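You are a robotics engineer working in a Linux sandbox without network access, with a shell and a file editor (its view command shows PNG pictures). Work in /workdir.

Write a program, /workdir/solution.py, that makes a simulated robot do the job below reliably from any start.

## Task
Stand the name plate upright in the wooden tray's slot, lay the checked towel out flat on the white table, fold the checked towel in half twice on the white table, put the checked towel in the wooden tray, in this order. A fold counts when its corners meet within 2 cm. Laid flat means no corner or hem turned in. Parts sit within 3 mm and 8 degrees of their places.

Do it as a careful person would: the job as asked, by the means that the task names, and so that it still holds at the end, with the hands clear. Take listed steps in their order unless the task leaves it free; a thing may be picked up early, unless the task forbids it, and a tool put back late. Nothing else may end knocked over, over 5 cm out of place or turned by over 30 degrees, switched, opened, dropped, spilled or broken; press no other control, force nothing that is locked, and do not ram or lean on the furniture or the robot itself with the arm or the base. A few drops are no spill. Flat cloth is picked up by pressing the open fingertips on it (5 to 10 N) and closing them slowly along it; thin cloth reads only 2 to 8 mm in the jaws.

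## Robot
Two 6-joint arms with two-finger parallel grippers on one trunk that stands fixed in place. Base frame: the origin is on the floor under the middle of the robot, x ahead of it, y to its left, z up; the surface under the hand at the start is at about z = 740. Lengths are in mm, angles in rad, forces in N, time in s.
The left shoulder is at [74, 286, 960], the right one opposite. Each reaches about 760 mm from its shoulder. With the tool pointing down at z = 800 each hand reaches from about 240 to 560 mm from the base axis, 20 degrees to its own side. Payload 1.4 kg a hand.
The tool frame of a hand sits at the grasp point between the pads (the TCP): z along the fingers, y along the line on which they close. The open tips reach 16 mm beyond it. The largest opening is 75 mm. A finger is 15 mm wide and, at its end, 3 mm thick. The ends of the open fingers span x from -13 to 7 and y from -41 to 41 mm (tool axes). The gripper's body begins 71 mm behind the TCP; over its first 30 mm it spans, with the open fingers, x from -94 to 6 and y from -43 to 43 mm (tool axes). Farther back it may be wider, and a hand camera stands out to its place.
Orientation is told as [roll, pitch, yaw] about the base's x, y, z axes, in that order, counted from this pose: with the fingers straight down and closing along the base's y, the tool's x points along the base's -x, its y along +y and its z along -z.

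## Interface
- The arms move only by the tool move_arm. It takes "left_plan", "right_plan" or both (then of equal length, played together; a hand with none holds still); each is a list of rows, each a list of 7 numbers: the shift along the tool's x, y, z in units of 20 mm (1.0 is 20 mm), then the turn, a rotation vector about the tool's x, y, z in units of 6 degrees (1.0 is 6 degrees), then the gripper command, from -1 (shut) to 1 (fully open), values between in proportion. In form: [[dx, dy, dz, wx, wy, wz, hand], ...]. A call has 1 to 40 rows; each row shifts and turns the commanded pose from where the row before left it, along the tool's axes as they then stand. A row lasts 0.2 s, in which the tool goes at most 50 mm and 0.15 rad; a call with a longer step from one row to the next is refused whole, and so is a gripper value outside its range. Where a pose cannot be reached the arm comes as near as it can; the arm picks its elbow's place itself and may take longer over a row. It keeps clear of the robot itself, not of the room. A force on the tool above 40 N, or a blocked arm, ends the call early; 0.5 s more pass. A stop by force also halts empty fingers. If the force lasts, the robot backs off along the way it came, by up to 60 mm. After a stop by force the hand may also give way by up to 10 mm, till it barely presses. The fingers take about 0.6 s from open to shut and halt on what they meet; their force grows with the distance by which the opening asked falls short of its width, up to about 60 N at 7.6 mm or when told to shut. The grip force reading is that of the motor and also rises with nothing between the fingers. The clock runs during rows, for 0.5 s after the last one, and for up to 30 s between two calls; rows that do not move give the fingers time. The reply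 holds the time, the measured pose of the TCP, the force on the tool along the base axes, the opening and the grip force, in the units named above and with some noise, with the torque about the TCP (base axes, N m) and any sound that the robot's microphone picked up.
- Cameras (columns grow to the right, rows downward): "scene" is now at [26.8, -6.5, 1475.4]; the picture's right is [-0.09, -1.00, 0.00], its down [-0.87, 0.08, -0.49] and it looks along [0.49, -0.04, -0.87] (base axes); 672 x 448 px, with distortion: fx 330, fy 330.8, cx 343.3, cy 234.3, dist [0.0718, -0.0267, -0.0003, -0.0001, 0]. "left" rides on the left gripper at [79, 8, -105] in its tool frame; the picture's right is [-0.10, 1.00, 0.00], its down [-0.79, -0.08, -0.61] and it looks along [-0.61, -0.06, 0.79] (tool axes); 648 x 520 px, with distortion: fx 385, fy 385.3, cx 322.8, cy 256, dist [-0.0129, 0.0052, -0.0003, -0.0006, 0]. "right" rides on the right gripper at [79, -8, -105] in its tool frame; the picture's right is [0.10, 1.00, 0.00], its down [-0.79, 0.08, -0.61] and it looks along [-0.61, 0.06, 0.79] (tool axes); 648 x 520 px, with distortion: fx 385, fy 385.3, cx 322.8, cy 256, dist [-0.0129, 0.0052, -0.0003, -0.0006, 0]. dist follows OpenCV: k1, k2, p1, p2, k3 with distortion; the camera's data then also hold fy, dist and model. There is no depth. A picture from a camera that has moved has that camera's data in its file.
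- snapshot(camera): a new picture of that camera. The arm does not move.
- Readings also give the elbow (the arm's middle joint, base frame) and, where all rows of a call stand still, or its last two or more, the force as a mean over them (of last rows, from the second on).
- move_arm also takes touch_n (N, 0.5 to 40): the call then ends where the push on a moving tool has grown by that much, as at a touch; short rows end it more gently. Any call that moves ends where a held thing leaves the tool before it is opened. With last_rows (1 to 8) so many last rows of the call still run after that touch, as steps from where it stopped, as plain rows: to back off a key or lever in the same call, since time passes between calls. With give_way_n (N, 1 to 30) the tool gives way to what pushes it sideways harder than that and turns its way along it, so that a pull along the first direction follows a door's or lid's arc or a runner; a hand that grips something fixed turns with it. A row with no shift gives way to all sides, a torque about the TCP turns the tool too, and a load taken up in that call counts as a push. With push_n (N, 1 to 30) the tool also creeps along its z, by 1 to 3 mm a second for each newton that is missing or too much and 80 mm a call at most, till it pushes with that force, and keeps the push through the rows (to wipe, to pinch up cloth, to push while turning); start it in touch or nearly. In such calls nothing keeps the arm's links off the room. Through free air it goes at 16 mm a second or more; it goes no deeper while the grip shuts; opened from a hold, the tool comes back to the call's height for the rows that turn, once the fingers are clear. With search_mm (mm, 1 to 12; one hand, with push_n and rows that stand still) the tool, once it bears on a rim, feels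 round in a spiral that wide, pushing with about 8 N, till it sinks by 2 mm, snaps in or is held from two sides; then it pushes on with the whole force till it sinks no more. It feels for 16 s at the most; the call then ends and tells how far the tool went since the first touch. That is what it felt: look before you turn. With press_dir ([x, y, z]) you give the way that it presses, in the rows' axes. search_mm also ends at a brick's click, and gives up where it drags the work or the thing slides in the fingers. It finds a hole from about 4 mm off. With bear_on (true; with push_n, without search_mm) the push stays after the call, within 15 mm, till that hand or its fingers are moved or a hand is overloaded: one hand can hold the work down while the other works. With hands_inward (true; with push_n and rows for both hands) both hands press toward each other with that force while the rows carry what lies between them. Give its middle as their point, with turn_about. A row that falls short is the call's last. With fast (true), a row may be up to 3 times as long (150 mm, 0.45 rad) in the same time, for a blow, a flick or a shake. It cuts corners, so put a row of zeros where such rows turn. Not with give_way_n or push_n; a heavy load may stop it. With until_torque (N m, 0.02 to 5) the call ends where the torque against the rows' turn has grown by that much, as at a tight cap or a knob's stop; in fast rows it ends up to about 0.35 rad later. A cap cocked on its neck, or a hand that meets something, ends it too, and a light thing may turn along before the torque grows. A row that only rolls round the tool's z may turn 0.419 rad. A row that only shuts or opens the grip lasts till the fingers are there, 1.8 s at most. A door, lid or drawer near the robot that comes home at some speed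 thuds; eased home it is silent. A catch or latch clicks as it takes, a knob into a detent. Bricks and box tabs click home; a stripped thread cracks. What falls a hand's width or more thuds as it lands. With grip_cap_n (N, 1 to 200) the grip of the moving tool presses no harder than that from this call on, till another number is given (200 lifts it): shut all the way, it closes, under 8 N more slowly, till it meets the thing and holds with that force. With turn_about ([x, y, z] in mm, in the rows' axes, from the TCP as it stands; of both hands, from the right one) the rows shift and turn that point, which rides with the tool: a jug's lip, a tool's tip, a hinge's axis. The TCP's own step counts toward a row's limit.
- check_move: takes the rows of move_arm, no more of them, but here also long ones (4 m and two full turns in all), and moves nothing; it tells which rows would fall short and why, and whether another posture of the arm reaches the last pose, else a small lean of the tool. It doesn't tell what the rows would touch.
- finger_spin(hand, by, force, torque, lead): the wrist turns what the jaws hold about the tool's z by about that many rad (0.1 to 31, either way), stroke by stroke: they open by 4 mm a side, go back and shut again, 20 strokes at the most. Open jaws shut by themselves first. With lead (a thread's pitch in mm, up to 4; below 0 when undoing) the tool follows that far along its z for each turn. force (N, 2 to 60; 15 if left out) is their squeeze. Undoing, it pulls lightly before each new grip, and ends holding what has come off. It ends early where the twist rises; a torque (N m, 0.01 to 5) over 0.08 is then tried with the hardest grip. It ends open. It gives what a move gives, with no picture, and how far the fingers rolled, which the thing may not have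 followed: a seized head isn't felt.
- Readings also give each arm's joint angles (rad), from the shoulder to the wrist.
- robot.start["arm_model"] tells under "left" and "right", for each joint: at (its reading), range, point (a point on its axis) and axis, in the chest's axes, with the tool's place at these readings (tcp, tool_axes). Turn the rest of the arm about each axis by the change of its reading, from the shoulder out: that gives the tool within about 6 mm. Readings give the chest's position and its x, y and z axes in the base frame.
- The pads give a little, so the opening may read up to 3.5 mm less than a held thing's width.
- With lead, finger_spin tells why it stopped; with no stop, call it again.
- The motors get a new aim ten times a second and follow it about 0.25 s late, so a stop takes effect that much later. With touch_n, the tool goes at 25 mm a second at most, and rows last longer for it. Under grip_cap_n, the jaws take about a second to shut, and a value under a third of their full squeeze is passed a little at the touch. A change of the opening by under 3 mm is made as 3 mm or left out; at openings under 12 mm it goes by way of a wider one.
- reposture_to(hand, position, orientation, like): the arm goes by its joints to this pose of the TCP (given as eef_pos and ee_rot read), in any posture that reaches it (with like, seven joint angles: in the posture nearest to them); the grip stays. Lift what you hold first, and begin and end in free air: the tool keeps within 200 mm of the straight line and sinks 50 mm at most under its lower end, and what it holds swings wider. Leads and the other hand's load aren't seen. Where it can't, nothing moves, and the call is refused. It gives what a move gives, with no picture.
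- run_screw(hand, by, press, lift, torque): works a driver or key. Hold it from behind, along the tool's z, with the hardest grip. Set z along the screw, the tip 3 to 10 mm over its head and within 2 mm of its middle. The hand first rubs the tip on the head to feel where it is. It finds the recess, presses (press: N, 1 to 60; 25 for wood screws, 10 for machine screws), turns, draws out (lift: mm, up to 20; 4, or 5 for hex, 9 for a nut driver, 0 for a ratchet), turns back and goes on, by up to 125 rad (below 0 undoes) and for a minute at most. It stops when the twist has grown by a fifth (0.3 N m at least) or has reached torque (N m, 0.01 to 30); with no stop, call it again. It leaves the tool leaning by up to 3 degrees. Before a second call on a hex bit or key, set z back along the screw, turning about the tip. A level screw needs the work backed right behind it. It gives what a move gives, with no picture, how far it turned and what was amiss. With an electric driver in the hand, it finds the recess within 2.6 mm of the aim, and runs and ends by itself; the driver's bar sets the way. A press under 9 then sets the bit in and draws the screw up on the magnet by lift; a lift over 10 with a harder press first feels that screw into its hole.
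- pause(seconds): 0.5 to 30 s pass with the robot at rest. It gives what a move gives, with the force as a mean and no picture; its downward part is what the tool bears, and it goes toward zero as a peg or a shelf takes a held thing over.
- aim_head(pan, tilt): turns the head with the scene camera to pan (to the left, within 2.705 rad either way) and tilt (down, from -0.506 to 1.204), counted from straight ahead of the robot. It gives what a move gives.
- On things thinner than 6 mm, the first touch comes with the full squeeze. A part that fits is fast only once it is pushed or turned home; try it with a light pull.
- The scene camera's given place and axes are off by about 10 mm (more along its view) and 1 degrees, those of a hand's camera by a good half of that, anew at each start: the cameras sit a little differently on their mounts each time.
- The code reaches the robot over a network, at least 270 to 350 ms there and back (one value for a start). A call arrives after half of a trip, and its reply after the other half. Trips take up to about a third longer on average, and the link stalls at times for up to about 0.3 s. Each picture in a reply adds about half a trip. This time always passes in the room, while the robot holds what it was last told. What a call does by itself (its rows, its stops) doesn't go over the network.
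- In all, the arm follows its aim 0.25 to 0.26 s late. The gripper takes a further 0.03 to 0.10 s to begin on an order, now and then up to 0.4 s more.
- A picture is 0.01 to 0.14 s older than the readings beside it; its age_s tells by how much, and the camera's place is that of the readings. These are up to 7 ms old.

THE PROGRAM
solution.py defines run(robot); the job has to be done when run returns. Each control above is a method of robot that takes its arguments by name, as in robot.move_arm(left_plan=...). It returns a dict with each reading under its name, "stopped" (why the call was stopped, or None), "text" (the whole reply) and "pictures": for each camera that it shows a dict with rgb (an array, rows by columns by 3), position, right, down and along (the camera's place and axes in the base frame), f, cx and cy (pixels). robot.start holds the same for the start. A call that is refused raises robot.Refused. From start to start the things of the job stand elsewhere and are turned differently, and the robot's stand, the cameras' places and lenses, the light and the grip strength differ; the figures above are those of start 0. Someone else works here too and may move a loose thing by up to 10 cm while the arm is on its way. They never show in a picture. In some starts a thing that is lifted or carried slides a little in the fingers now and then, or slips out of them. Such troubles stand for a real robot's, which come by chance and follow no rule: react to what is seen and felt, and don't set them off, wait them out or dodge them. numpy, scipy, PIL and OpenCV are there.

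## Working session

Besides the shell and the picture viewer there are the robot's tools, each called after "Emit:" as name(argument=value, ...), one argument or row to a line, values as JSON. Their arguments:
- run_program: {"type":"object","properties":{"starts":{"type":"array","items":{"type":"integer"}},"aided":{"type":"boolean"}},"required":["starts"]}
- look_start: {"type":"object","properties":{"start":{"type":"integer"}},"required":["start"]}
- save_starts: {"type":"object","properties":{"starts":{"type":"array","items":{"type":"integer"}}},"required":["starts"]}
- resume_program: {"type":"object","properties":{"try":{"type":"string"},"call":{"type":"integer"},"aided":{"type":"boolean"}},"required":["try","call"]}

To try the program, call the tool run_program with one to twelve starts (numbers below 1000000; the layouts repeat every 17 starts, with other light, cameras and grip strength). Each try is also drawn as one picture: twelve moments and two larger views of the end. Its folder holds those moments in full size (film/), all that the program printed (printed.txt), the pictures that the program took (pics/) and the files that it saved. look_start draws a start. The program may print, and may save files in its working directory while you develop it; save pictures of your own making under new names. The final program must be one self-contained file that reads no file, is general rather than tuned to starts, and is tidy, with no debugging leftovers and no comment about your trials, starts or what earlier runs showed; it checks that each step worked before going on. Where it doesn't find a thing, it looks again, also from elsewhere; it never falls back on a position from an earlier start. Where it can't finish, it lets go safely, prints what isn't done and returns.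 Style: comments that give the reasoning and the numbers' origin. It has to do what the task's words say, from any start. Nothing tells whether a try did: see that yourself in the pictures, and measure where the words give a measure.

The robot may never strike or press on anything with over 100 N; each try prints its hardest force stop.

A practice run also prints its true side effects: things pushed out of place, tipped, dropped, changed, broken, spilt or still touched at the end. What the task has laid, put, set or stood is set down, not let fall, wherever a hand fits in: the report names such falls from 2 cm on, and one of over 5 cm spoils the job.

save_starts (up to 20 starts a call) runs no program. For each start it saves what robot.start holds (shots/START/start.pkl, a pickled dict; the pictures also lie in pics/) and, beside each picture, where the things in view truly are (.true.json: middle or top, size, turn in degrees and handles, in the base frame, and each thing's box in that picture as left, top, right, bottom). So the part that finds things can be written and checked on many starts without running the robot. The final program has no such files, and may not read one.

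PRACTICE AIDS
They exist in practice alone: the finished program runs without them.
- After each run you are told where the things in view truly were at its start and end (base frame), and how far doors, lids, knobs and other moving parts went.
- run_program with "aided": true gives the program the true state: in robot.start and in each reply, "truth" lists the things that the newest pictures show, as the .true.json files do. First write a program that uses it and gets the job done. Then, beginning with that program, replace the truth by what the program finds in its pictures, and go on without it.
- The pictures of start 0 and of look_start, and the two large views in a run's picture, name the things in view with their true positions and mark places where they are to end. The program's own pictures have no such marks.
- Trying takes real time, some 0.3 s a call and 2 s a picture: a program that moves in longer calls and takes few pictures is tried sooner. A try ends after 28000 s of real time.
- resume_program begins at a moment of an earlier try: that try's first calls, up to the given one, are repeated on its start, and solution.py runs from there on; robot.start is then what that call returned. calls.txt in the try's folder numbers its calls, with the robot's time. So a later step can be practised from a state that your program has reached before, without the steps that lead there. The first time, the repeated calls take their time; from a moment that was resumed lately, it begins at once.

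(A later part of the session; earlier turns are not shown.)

```bash
cd /workdir; ls; wc -l src/*.py; cat src/m_fold.py
```

```text
__pycache__
core0.py
exp.py
exp_all.py
exp_cloth.py
exp_plate.py
expc.py
old
pics
runs
shots
solution.py
src
start0
tmp
tools
   391 src/a_core.py
   163 src/b_tray.py
   154 src/c_plate.py
   282 src/d_towel.py
   101 src/dev.py
   311 src/j_job.py
   307 src/k_cloth.py
   289 src/l_flat.py
   384 src/m_fold.py
  2382 total


# ---------------------------------------------------------------- steps 3 and 4: folding, and into the tray

FOLDED = {1: vec(437, 157), 2: vec(222, 164)}      # as measured: each fold's bend takes up a few mm
HALF = FOLDED[1][1] / 2
LAYER = 1.15             # the cloth's thickness, as felt
BITE = 39.0              # less than two checks of cloth slide under the finger instead of rising
GAP = 11.0               # the outer finger comes down this far beyond the hems

END_SPAN, END_LEAN = 114.0, np.radians(30)         # leaning apart, two grippers that face each other come to 95 mm
HEM_INSET = 24.0         # the hand at the open side holds this far from the hems, of which one may lie 10 mm back


def facing(tips, out, z, slant=0.0, tilt=0.0, lean=END_LEAN):
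    """Both hands' poses at an end of the towel that points along the heading out. slant raises
    the left hand and lowers the right one; tilt swings the fingertips outward."""
    middle, turn, poses = at_height(tips.mean(0), z), rot(-slant * along(out)), {}
    for hand, tip in zip(HANDS, tips):
        R = turn @ rot(tilt * along(out - np.pi / 2)) @ tool_down(out + SIDE[hand] * np.pi / 2, lean)
        poses[hand] = middle + turn @ (at_height(tip, z) - middle) - TIP * R[:, 2], R
    return poses


def across(end, width, back=0.0):
    """The left and the right hand's point of an end, which is a frame in its middle with x pointing outward."""
    return out_of(end, [(-back, -SIDE[hand] * width / 2) for hand in HANDS])


def jaw_pose(tip, R, out, width):
    """The pose in which the inner one of two fingertips, that far apart, is at tip."""
    return tip + width / 2 * R[:, 1] * np.sign(R[:, 1] @ out) - TIP * R[:, 2], R


class Folding(ClothHands):
    """The first fold is made by lifting the towel by the fold line; the corners then miss by twice the pinch's
    error. A pinch doesn't take several layers surely, so from then on the towel is held by its edges."""

    def run(self, folds=0, toward=0.0, way=1, last=3):
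        side = SIDE[self.station.near]
        for _ in range(14):
            try:
                if folds == 0:
                    way = self.first_fold(Flattening(self.station).run())
                    folds, toward = 1, side * np.pi / 2
                    continue
                top, frame = self.packet(folds, toward)
                if folds == last: return
                if frame is None:
                    folds = 0
                    if V.get('once'): return
                elif folds == 1:
                    toward, end = side * np.radians(140), self.turn_end(frame)
                    if end is not None:
                        self.second_fold(end, OTHER[self.station.near] if way > 0 else self.station.near)
                        folds, toward = 2, (1 - way) * np.pi / 2       # the closed edge is on the tray's side of this heading
                else:
                    toward = 0.0
                    if self.stow(top, frame, way):
                        return
            except Lost as lost:
                blame(lost)
                self.put_down()
                if V.get('once') and folds: return
        raise Trouble("the towel is not folded")

    def packet(self, folds, toward):
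        """The view, and the folded towel's frame, with x along its length and as near to that heading as can be;
        None for the frame if the size is wrong."""
        top = self.look()
        sheets = top.sheets()
        if not sheets:
            return top, None
        frame, size = sheets[0].outline()
        if size[0] < size[1]:
            frame, size = frame + (0, 0, np.pi / 2), size[::-1]
        frame[2] = toward + wrap(frame[2] - toward, np.pi)
        dev_fold(self.body, frame, size, sheets[0])
        return top, frame if (np.abs(size - FOLDED[folds]) < 22).all() else None

    def slide(self, frame, goal, places, width):
        """Moves the towel from frame to goal under fingertips that press on these places of it. Cloth
        holds better on cloth than on the table, so the layers stay as they are."""
        body, ways = self.body, {}
        for hand, place in places.items():
            steps = [frame + s * (goal - frame) for s in np.linspace(0, 1, 7)]
            ahead = self.azimuth(hand, out_of(steps[3], place))
            yaw = ahead + wrap(steps[3][2] + np.pi / 2 - ahead, np.pi if len(places) > 1 else 1e-6) - steps[3][2]
            ways[hand] = [body.arm[hand].reach(at_height(out_of(step, place), TABLE_Z + 3), yaw + step[2], 0.0, True, 40) for step in steps]
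            if not all(ways[hand]):
                raise OutOfReach
        pressed = {h: [self.pressed(h, *pose, 6) for pose in way] for h, way in ways.items()}
        self.hover({h: way[0] for h, way in ways.items()}, 45, opening(width))
        body.move({h: [(way[0][0] + 12 * UP, way[0][1]), pressed[h][0]] for h, way in ways.items()}, step=9, rest=1)
        if width:                # it takes both fingertips to turn the towel with one hand
            self.level(places)
        body.move({h: [(p, R @ way[0][1].T @ body.aim(h)[1]) for p, R in way] for h, way in pressed.items()}, step=12)
        body.move({h: (way[-1][0] + 60 * UP, way[-1][1]) for h, way in ways.items()}, step=14)

    def sight(self, end, back, slack, hem_hand):
        """Each hand's camera finds the corner on its side. Returns the end's frame, and where the fingertips hold it."""
        views = {hand: Top(self.body.look(hand), self.station.table, self.station.tray) for hand in HANDS}
        for reach in (slack, 18):
            turns = [wrap(close.grain(point) - end[2], np.pi / 2) for point, close in zip(across(end, 100, 25), views.values())]
            end, corners = end + (0, 0, np.mean(turns)), []
            for hand, close in views.items():
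                sides = np.sort(-SIDE[hand] * vec(HALF - 45 - reach / 2, HALF + reach + 8))
                box = close.extent(end, (-back, sides[0]), (reach + 8, sides[1]))
                if box is None:
                    raise Lost
                corners.append(vec(box[1, 0], box[int(SIDE[hand] < 0), 1]))
            shift, run, corners = np.mean(corners, 0), corners[1] - corners[0], out_of(end, corners)
            print("   end", shift, run, np.degrees(turns), *corners)
            if np.abs(shift).max() > reach + 4 or abs(run[0]) > 25 or abs(run[1] - 2 * HALF) > 25:
                raise Lost
            end = np.r_[corners.mean(0), end[2]]
        dev_fold(self.body, end, run, None)
        side = SIDE[hem_hand]
        first = -side * (run[1] / 2 - HEM_INSET)
        return end, out_of(end, [(-SIDE[h] * run[0] / 2, first + side * END_SPAN * (h != hem_hand)) for h in HANDS])

    def take_edge(self, poses, out, layers, bite, more=0, shut=0, gap=GAP):
        """poses: where each hand's inner finger pins all layers. The outer one comes along the table and pushes their edges
        up against it. Till they have all begun to rise, the hand rolls so that this finger stays down."""
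        body, wide = self.body, bite + gap

        def rolled(R, width):
            return rot(np.arcsin(layers * LAYER / (max(width, bite - V.get('rl', 0)) + 3)) * np.cross(UP, out)) @ R

        def at(height):
            return {h: jaw_pose(p + TIP * R[:, 2] + height * UP, rolled(R, wide), out, wide)
                    for h, (p, R) in poses.items()}

        body.move(at(25), step=15, grip=opening(wide), rest=1)
        self.press(at(0), 2.5, more)
        strokes = {}
        for hand, (_, upright) in poses.items():
            p, R = body.aim(hand)
            pin, R = p - jaw_pose(np.zeros(3), R, out, wide)[0], rolled(np.eye(3), wide).T @ R
            strokes[hand] = [(*jaw_pose(pin, rolled(R, width), out, width), opening(width)) for width in np.r_[wide - 5:shut + 3:-V.get('pace', 5), [shut] * 3]]
            self.holds[hand] = heading(-out) - yaw_of(upright)
        if V.get('watch'):
            for a, b in ((0, 3), (3, 5), (5, 7), (7, 9), (9, 11)):
                body.play({h: way[a:b] for h, way in strokes.items()}); body.look('right'); dev_fold(body, np.r_[poses['right'][0][:2], heading(out)], np.r_[body.width('right'), body.now['right_wrist_force'][2], body.tip('right') - poses['right'][0] - TIP * poses['right'][1][:, 2]], None)
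            strokes = {h: way[11:] for h, way in strokes.items()}
        if body.play(strokes):
            body.jaws(poses, opening(shut), rows=2)
        print("#%d edge" % body.robot.n, [(h[0], body.width(h), body.tip(h) - p - TIP * R[:, 2]) for h, (p, R) in poses.items()])

    def lay_edge(self, poses, out, spread=24):
        """Lets go at these poses. Only the outer finger moves, and the cloth springs after it."""
        body = self.body
        body.move(poses, step=10, rest=1)
        tips = {hand: body.tip(hand) for hand in poses}
        body.play({h: [(*jaw_pose(p + TIP * R[:, 2], R, out, width), opening(width + body.width(h))) for width in np.r_[0:spread:5, spread, spread]]
                   for h, (p, R) in poses.items()})
        self.holds.clear()
        body.move({h: (body.aim(h)[0] - 45 * R[:, 2] + 15 * UP, R) for h, (_, R) in poses.items()}, step=12)
        print("   laid", [(tips[h] - p - TIP * R[:, 2]) for h, (p, R) in poses.items()])
        return tips

    def pat(self, hand, points, ridge, layers):
        """Presses a ridge flat at these points, with the fingertips in line with it."""
        way = []
        for point in points:
            p, R = self.pinch_pose(hand, Spot(point, ridge, self.azimuth(hand, point)), 30)
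            way += [(p + (layers * LAYER + height) * UP, R) for height in (24, -12, -12, 24)]
        self.body.move({hand: (way[0][0] + 25 * UP, way[0][1])}, by_joints=True, grip=opening(32))
        self.body.settle([hand])
        self.body.move({hand: way + [(way[-1][0] + 25 * UP, way[-1][1])]}, step=12)

    def carry_end(self, way, step):
        """way: the fingertips' places, the end's heading and its height. The hands gain reach by swinging away from the robot."""
        body, goals = self.body, []
        for place in way:
            options = (facing(*place, tilt=-tilt) for tilt in np.radians(np.arange(0, 80, 5)))
            goals.append(next((poses for poses in options if all(body.arm[h].fits(*poses[h]) for h in HANDS)), None))
        if None in goals or body.move({h: [poses[h] for poses in goals] for h in HANDS}, step=step):
            raise Lost("carry_end %s" % (None in goals))
        print("   w", [body.width(hand) for hand in HANDS])
        if min(body.width(hand) for hand in HANDS) < 0.5:
            raise Lost

    def turn_end(self, frame):
        """Brings an end of the towel, once folded, to where both hands reach it. Returns its frame if it is there already."""
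        hand, side = self.station.near, SIDE[self.station.near]
        end = np.r_[out_of(frame, (FOLDED[1][0] / 2, 0)), frame[2]]
        goal = vec(max(self.room()[0] + 75, 340), -side * 25, side * np.radians(144))
        if abs(wrap(end[2] - goal[2])) < 0.12 and norm(end[:2] - goal[:2]) < 35:
            return end
        self.slide(end, goal, {hand: (-80, 0), OTHER[hand]: (-335, 0)}, 0)

    def first_fold(self, sheet):
        """The hands lift the towel by its middle line. An old crease can draw a pleat a row aside, which would put the corners
        35 mm apart. So each hand counts the stripes on both flanks, and tries again farther in if they are uneven."""
        body, inset = self.body, V.get('inset1', 31)
        spots = line_spots(sheet, TOWEL[1] / 2, inset)
        inked = np.diff(sheet.pattern(vec((10, TOWEL[1] / 2 - 10), (10, TOWEL[1] / 2 + 10))))[0] * CHECK / 2

        def middle(close, spot, gathered):
            """How far the middle line lies from the spot, when that much cloth is drawn in from each side."""
            frame, sides = np.r_[spot.point, spot.closing], np.sort(np.sin(spot.inward - spot.closing) * vec(-10, 50))
            flanks = [close.stripe(frame, (x - 40, sides[0]), (x + 40, sides[1])) - inked + np.sign(x) * gathered
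                      for x in (-40 - 1.75 * gathered, 40 + 1.75 * gathered)]
            print("   flanks", wrap(np.array(flanks), 40))
            return np.angle(np.exp(1j * np.pi * np.array(flanks) / CHECK).sum()) * CHECK / np.pi

        shifts, views = self.match(spots, sheet.top)
        spots, errors = {hand: shifted(spot, shifts[hand]) for hand, spot in spots.items()}, dict.fromkeys(HANDS, 0.0)
        for move in (18, 18, -54, 0):
            spots = {h: shifted(spot, (middle(views[h], spot, 3) + 0.25 * errors[h]) * along(spot.closing)[:2]) for h, spot in spots.items()}
            self.pinch(spots, 2.5)
            spots = {hand: spot._replace(point=body.tip(hand)[:2]) for hand, spot in spots.items()}
            errors = {h: middle(Top(body.look(h), self.station.table, self.station.tray), spot, 20) for h, spot in spots.items()}
            print("   errors", errors)
            spots = {h: shifted(spot, move * along(spot.inward)[:2]) for h, spot in spots.items() if abs(errors[h]) > V.get('even', 6)}
            if not spots or not move:
                break
            self.let_go(list(spots))
            views = self.peer(spots, 30)
        span, side = norm(body.tip("left") - body.tip("right")) + 12, SIDE[self.station.near]
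        tips = np.array([corner.frame[:2] for corner in sheet.corners])
        run = tips[1] - tips[0]
        end = np.argsort(tips @ run * np.sign(run[1]) * side)[2:]
        way = 1 if (end[tips[end, 0].argmin()] - sheet.white_corner()) % 2 == 0 else -1
        way = V.get('w', way)
        print("   way", way)
        x = max(self.room()[0] + 195, 480) if way > 0 else max(self.room()[0] + 60, 360)
        self.lay_doubled(TOWEL[1] / 2, span, way, x, -side * V.get('aside', 60))
        if V.get('iron'): self.crease(vec(way, 0, 0))
        return way

    def crease(self, out):
        """A fold that isn't pressed opens while it hangs, and its upper layer then lands 10 mm short."""
        body, ends, hand = self.body, {}, OTHER[self.station.near]
        for h in HANDS:
            frame = np.r_[body.tip(h)[:2], heading(out)]
            box = Top(body.look(h), self.station.table, self.station.tray).extent(frame, (-130, -35), (30, 35))
            if box is None:
                return
            ends[h] = out_of(frame, (box[1, 0] - V['iron'], 0))
        dev_fold(body, vec(0, 0, 0), np.r_[ends['left'], ends['right']], None)
        self.station.park([self.station.near])
        run = unit(ends[self.station.near] - ends[hand])
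        spots = [Spot(ends[hand] + (k * 72 - 8) * run, heading(run), 0.0) for k in range(6)]
        self.pat(hand, [spot.point for spot in spots if self.within_reach({hand: spot})], heading(run), 2)

    def second_fold(self, end, hem_hand):
        """Both hands hang the towel by one end and lay it down in a U, so that the held end lands the way it lay."""
        self.hover(facing(across(end, 195, 15), end[2], TABLE_Z + 60, lean=np.radians(17)), 0, 1.0)
        end, holds = self.sight(end, 70, 30, hem_hand)
        out, stack = along(end[2]), TABLE_Z + 2 * LAYER + 3      # a leaning fingertip touches with its edge
        tips = holds - BITE * out[:2]
        try:
            self.take_edge(facing(tips, end[2], stack), out, 2, BITE, V.get('more2', 0), V.get('shut2', 0))
            self.lay_in_u(end, tips, hem_hand)
        except Lost:
            if self.holds:
                self.drop_end()
            raise

    def drop_end(self):
        """Lays the held end down anyhow. So close together, the hands must keep leaning apart."""
        body = self.body
        left, right = (body.tip(hand) for hand in HANDS)
        out, middle = heading(left - right) + np.pi / 2, (left + right) / 2
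        place = vec(max(self.room()[0] + 110, 380), 0, out) if middle[2] > TABLE_Z + 60 else np.r_[middle[:2], out]
        self.lay_edge(facing(across(place, END_SPAN), out, TABLE_Z + 14), along(out))

    def lay_in_u(self, end, tips, hem_hand):
        body, near, far_hand = self.body, self.room()[0], OTHER[self.station.near]
        out, stack = along(end[2]), TABLE_Z + 2 * LAYER + 3
        self.carry_end([(tips, end[2], stack + 20), (tips - 20 * out[:2], end[2], stack + 70)], 12)
        for h in HANDS: body.look(h)
        square, hanging = end[2] + wrap(np.pi - end[2]), FOLDED[1][0] - BITE
        start, top, high, slant = max(240, near + 5), TABLE_Z + hanging + 25, TABLE_Z + 170, np.radians(V.get('slant', 0))

        def at(x, z, slant=0.0, y=0.0):
            return across(vec(x, y, square), END_SPAN), square, z, slant

        def arc(goal, out, angles):
            return [(goal + (at(far, 0)[0] - goal) * (1 - np.sin(a)), out, stack + 12 + (high - stack - 12) * np.cos(a) ** 1.3)
                    for a in np.radians(angles)]

        y0 = -SIDE[hem_hand] * V.get('veer', 0)
        self.carry_end([at(430, 950), at(400, top, slant)], 20)
        if V.get('slants'):
            for sl in V['slants']:
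                self.carry_end([at(400, top + 20, np.radians(sl))], 20); body.robot.pause(seconds=1.5)
                dev_look(body, vec(400, 0, 0))
            raise Trouble('stop')
        self.carry_end([at(start, top, slant, y0)], 20)
        dev_look(body, vec(0, 0, 0))
        # The hands outrun what they pay out, so the lower half is dragged straight by about 50 mm.
        far = V.get('far', 655)
        end, brush = vec(far - 305, 0, square), V.get('brush', 120)
        way = [at(start + s * brush, top - 12 - V.get('dip', 40) * s, slant, y0) for s in (0, 0.33, 0.67, 1)]
        way += [at(start + brush + s * (far - start - brush), top - 57 - (top - 57 - high) * s ** V.get('e', 1.2), slant * (1 - s), y0 * (1 - s)) for s in np.linspace(0, 1, 7)[1:]]
        for part in (way[:2], way[2:3], way[3:4], way[4:6], way[6:8], way[8:]) if V.get('trace') else [way]:
            self.carry_end(part, 15)
            dev_look(body, vec(0, 0, 0))
        if V.get('stop'): return
        self.carry_end(arc(across(end, END_SPAN, BITE), square, (13, 26, 39, 50)), 15)
        end, holds = self.sight(end, 60, 40, hem_hand)
        out = along(end[2])
        goal = holds + out_of(vec(0, 0, end[2]), (-V.get('short', 32), -SIDE[hem_hand] * V.get('bias', 3)))
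        self.carry_end(arc(goal, end[2], (62, 74, 90)), 15)
        self.lay_edge(facing(goal, end[2], stack + 7, tilt=np.radians(35)), out)
        for h in HANDS: body.look(h)
        dev_fold(body, end, vec(0, 0), None)
        self.station.park([self.station.near])
        self.pat(far_hand, across(np.r_[goal.mean(0), end[2]], 90, -V.get('ridge', 6)), end[2] + np.pi / 2, 4)
        body.look(far_hand)
        dev_fold(body, end, vec(0, 0), None)

    def stow(self, top, frame, nose):
        """A grip from above raises tents one inside the other, and the innermost comes out 12 mm slack. So one hand
        lifts the second fold a little, at the end of the frame's x that nose tells; the other slips a finger under the closed
        side, takes it by its faces and draws the towel in over the rim. Returns whether it has done so."""
        body, tray, hand = self.body, self.station.tray, self.station.near
        helper, side = OTHER[hand], SIDE[hand]
        goal = vec(402, -side * (HALF + max(TRAY_HALF[1] - side * tray[1] + 125, -20)), 0.0)
        if np.abs((frame - goal) / (20, 25, 0.1)).max() > 1:
            self.slide(frame, goal, {self.nearer_hand(frame + goal): (0, 0)}, 70)
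            return False
        edge = np.r_[out_of(frame, (0, side * HALF)), frame[2] + side * np.pi / 2]
        shifts, views = self.match({hand: Spot(edge[:2], edge[2], frame[2])}, top)
        edge[:2] += shifts[hand]
        box = views[hand].extent(edge, (-50, -35), (30, 35))
        if box is None:
            raise Lost
        edge[:2] = out_of(edge, (box[1, 0], 0))
        dev_fold(body, edge, box[1], None)
        out, length = along(edge[2]), nose * along(frame[2])

        # The fingers also point 40 degrees away from the robot, or they wouldn't reach the farthest tray.
        lying = rot(side * np.radians(20) * UP) @ rot(np.radians(50) * np.cross(UP, out)) @ tool_down(frame[2], np.radians(15))

        def pose(point, z, steeper, width=0.0):
            """With the lower fingertip at that place."""
            return jaw_pose(at_height(point, z), rot(np.radians(steeper) * np.cross(out, UP)) @ lying, -out, width)

        roll, deep = 0, V.get('deep', 28)
        entry, hold = (at_height(edge, 0) + x * length - deep * out for x in (V.get('entry', 30), V.get('v', -15)))
        body.move({hand: pose(entry + 110 * out, TABLE_Z + 45, roll, OPEN_MM)}, by_joints=True)
        body.settle([hand])
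        fold = np.r_[(at_height(edge, 0) + FOLDED[2][0] / 2 * length - V.get('inside', 35) * out)[:2], heading(length)]
        R = tool_down(edge[2], np.radians(20))
        self.hover({helper: (at_height(out_of(fold, (-12, 0)), TABLE_Z) - TIP * R[:, 2], R)}, 45, 1.0)
        box = Top(body.look(helper), self.station.table, tray).extent(fold, (-50, -25), (30, 25))
        if box is None:
            raise Lost
        bite = V.get('bite', 30)
        pin = np.r_[out_of(fold, (box[1, 0] - bite, 0)), TABLE_Z + 4 * LAYER]
        R = tool_down(edge[2], END_LEAN)
        p = pin + 3 * UP - TIP * R[:, 2]
        self.take_edge({helper: (p, R)}, length, 4, bite)
        body.move({helper: (p + V.get('lift', 55) * UP - 8 * length, R)}, step=10)
        body.look(helper); body.look(hand); dev_fold(body, edge, vec(body.width(helper), 0), None)
        stopped = body.move({hand: [pose(entry + (deep + 15) * out, TABLE_Z + 4, roll, OPEN_MM), pose(entry, TABLE_Z + 3, roll, OPEN_MM)]}, step=10)
        body.look(hand); print(stopped, body.tip(hand), body.now[hand + '_wrist_force'])
        body.move({hand: pose(hold, TABLE_Z + 3, roll, OPEN_MM)}, step=10)
        body.look(hand); dev_fold(body, edge, vec(0, 0), None)
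        self.lay_edge({helper: (p + 3 * UP, R)}, length)
        self.station.park([helper])
        body.look(hand); dev_fold(body, edge, vec(0, 0), None)
        body.play({hand: [(*pose(hold, TABLE_Z + 4, roll, width + 4), opening(width)) for width in np.r_[66:0:-9, 0, 0, 0]]})
        self.holds[hand] = heading(-out) - frame[2]
        body.look(hand); dev_fold(body, edge, vec(body.width(hand), 0), None)
        h, x = V.get('h', 60), V.get('v', -15) * nose
        way = [out_of(tray, (x - 10, side * y)) for y in (-TRAY_HALF[1] - 80, -60, 0, HALF - deep + V.get('over', 8))]
        body.move({hand: [pose(hold, TABLE_Z + 25, roll), pose(way[0], TABLE_Z + h, roll)]}, step=14)
        body.look(hand); dev_look(body, tray)
        body.move({hand: [pose(way[1], TABLE_Z + h, 5), pose(way[2], TABLE_Z + h, 10)]}, step=12)
        body.look(hand); dev_look(body, tray)
        body.move({hand: [pose(way[3] - 15 * out[:2], RIM_Z, 15), pose(way[3], TRAY_FLOOR + 10, 20)]}, step=10)
        body.look(hand); dev_fold(body, tray, vec(body.width(hand), 0), None)
        body.play({hand: [(*pose(way[3] + back * out[:2], TRAY_FLOOR + 10 + up, 20, width), opening(width + 4))
                          for width, back, up in ((8, 0, 0), (16, 0, 0), (24, 0, 0), (24, 6, 3), (24, 12, 7), (24, 18, 12), (24, 24, 20), (24, 30, 35), (24, 36, 60))]})
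        self.holds.clear()
        body.look(hand)
        self.look()
        dev_fold(body, tray, vec(0, 0), None)
        return True
```

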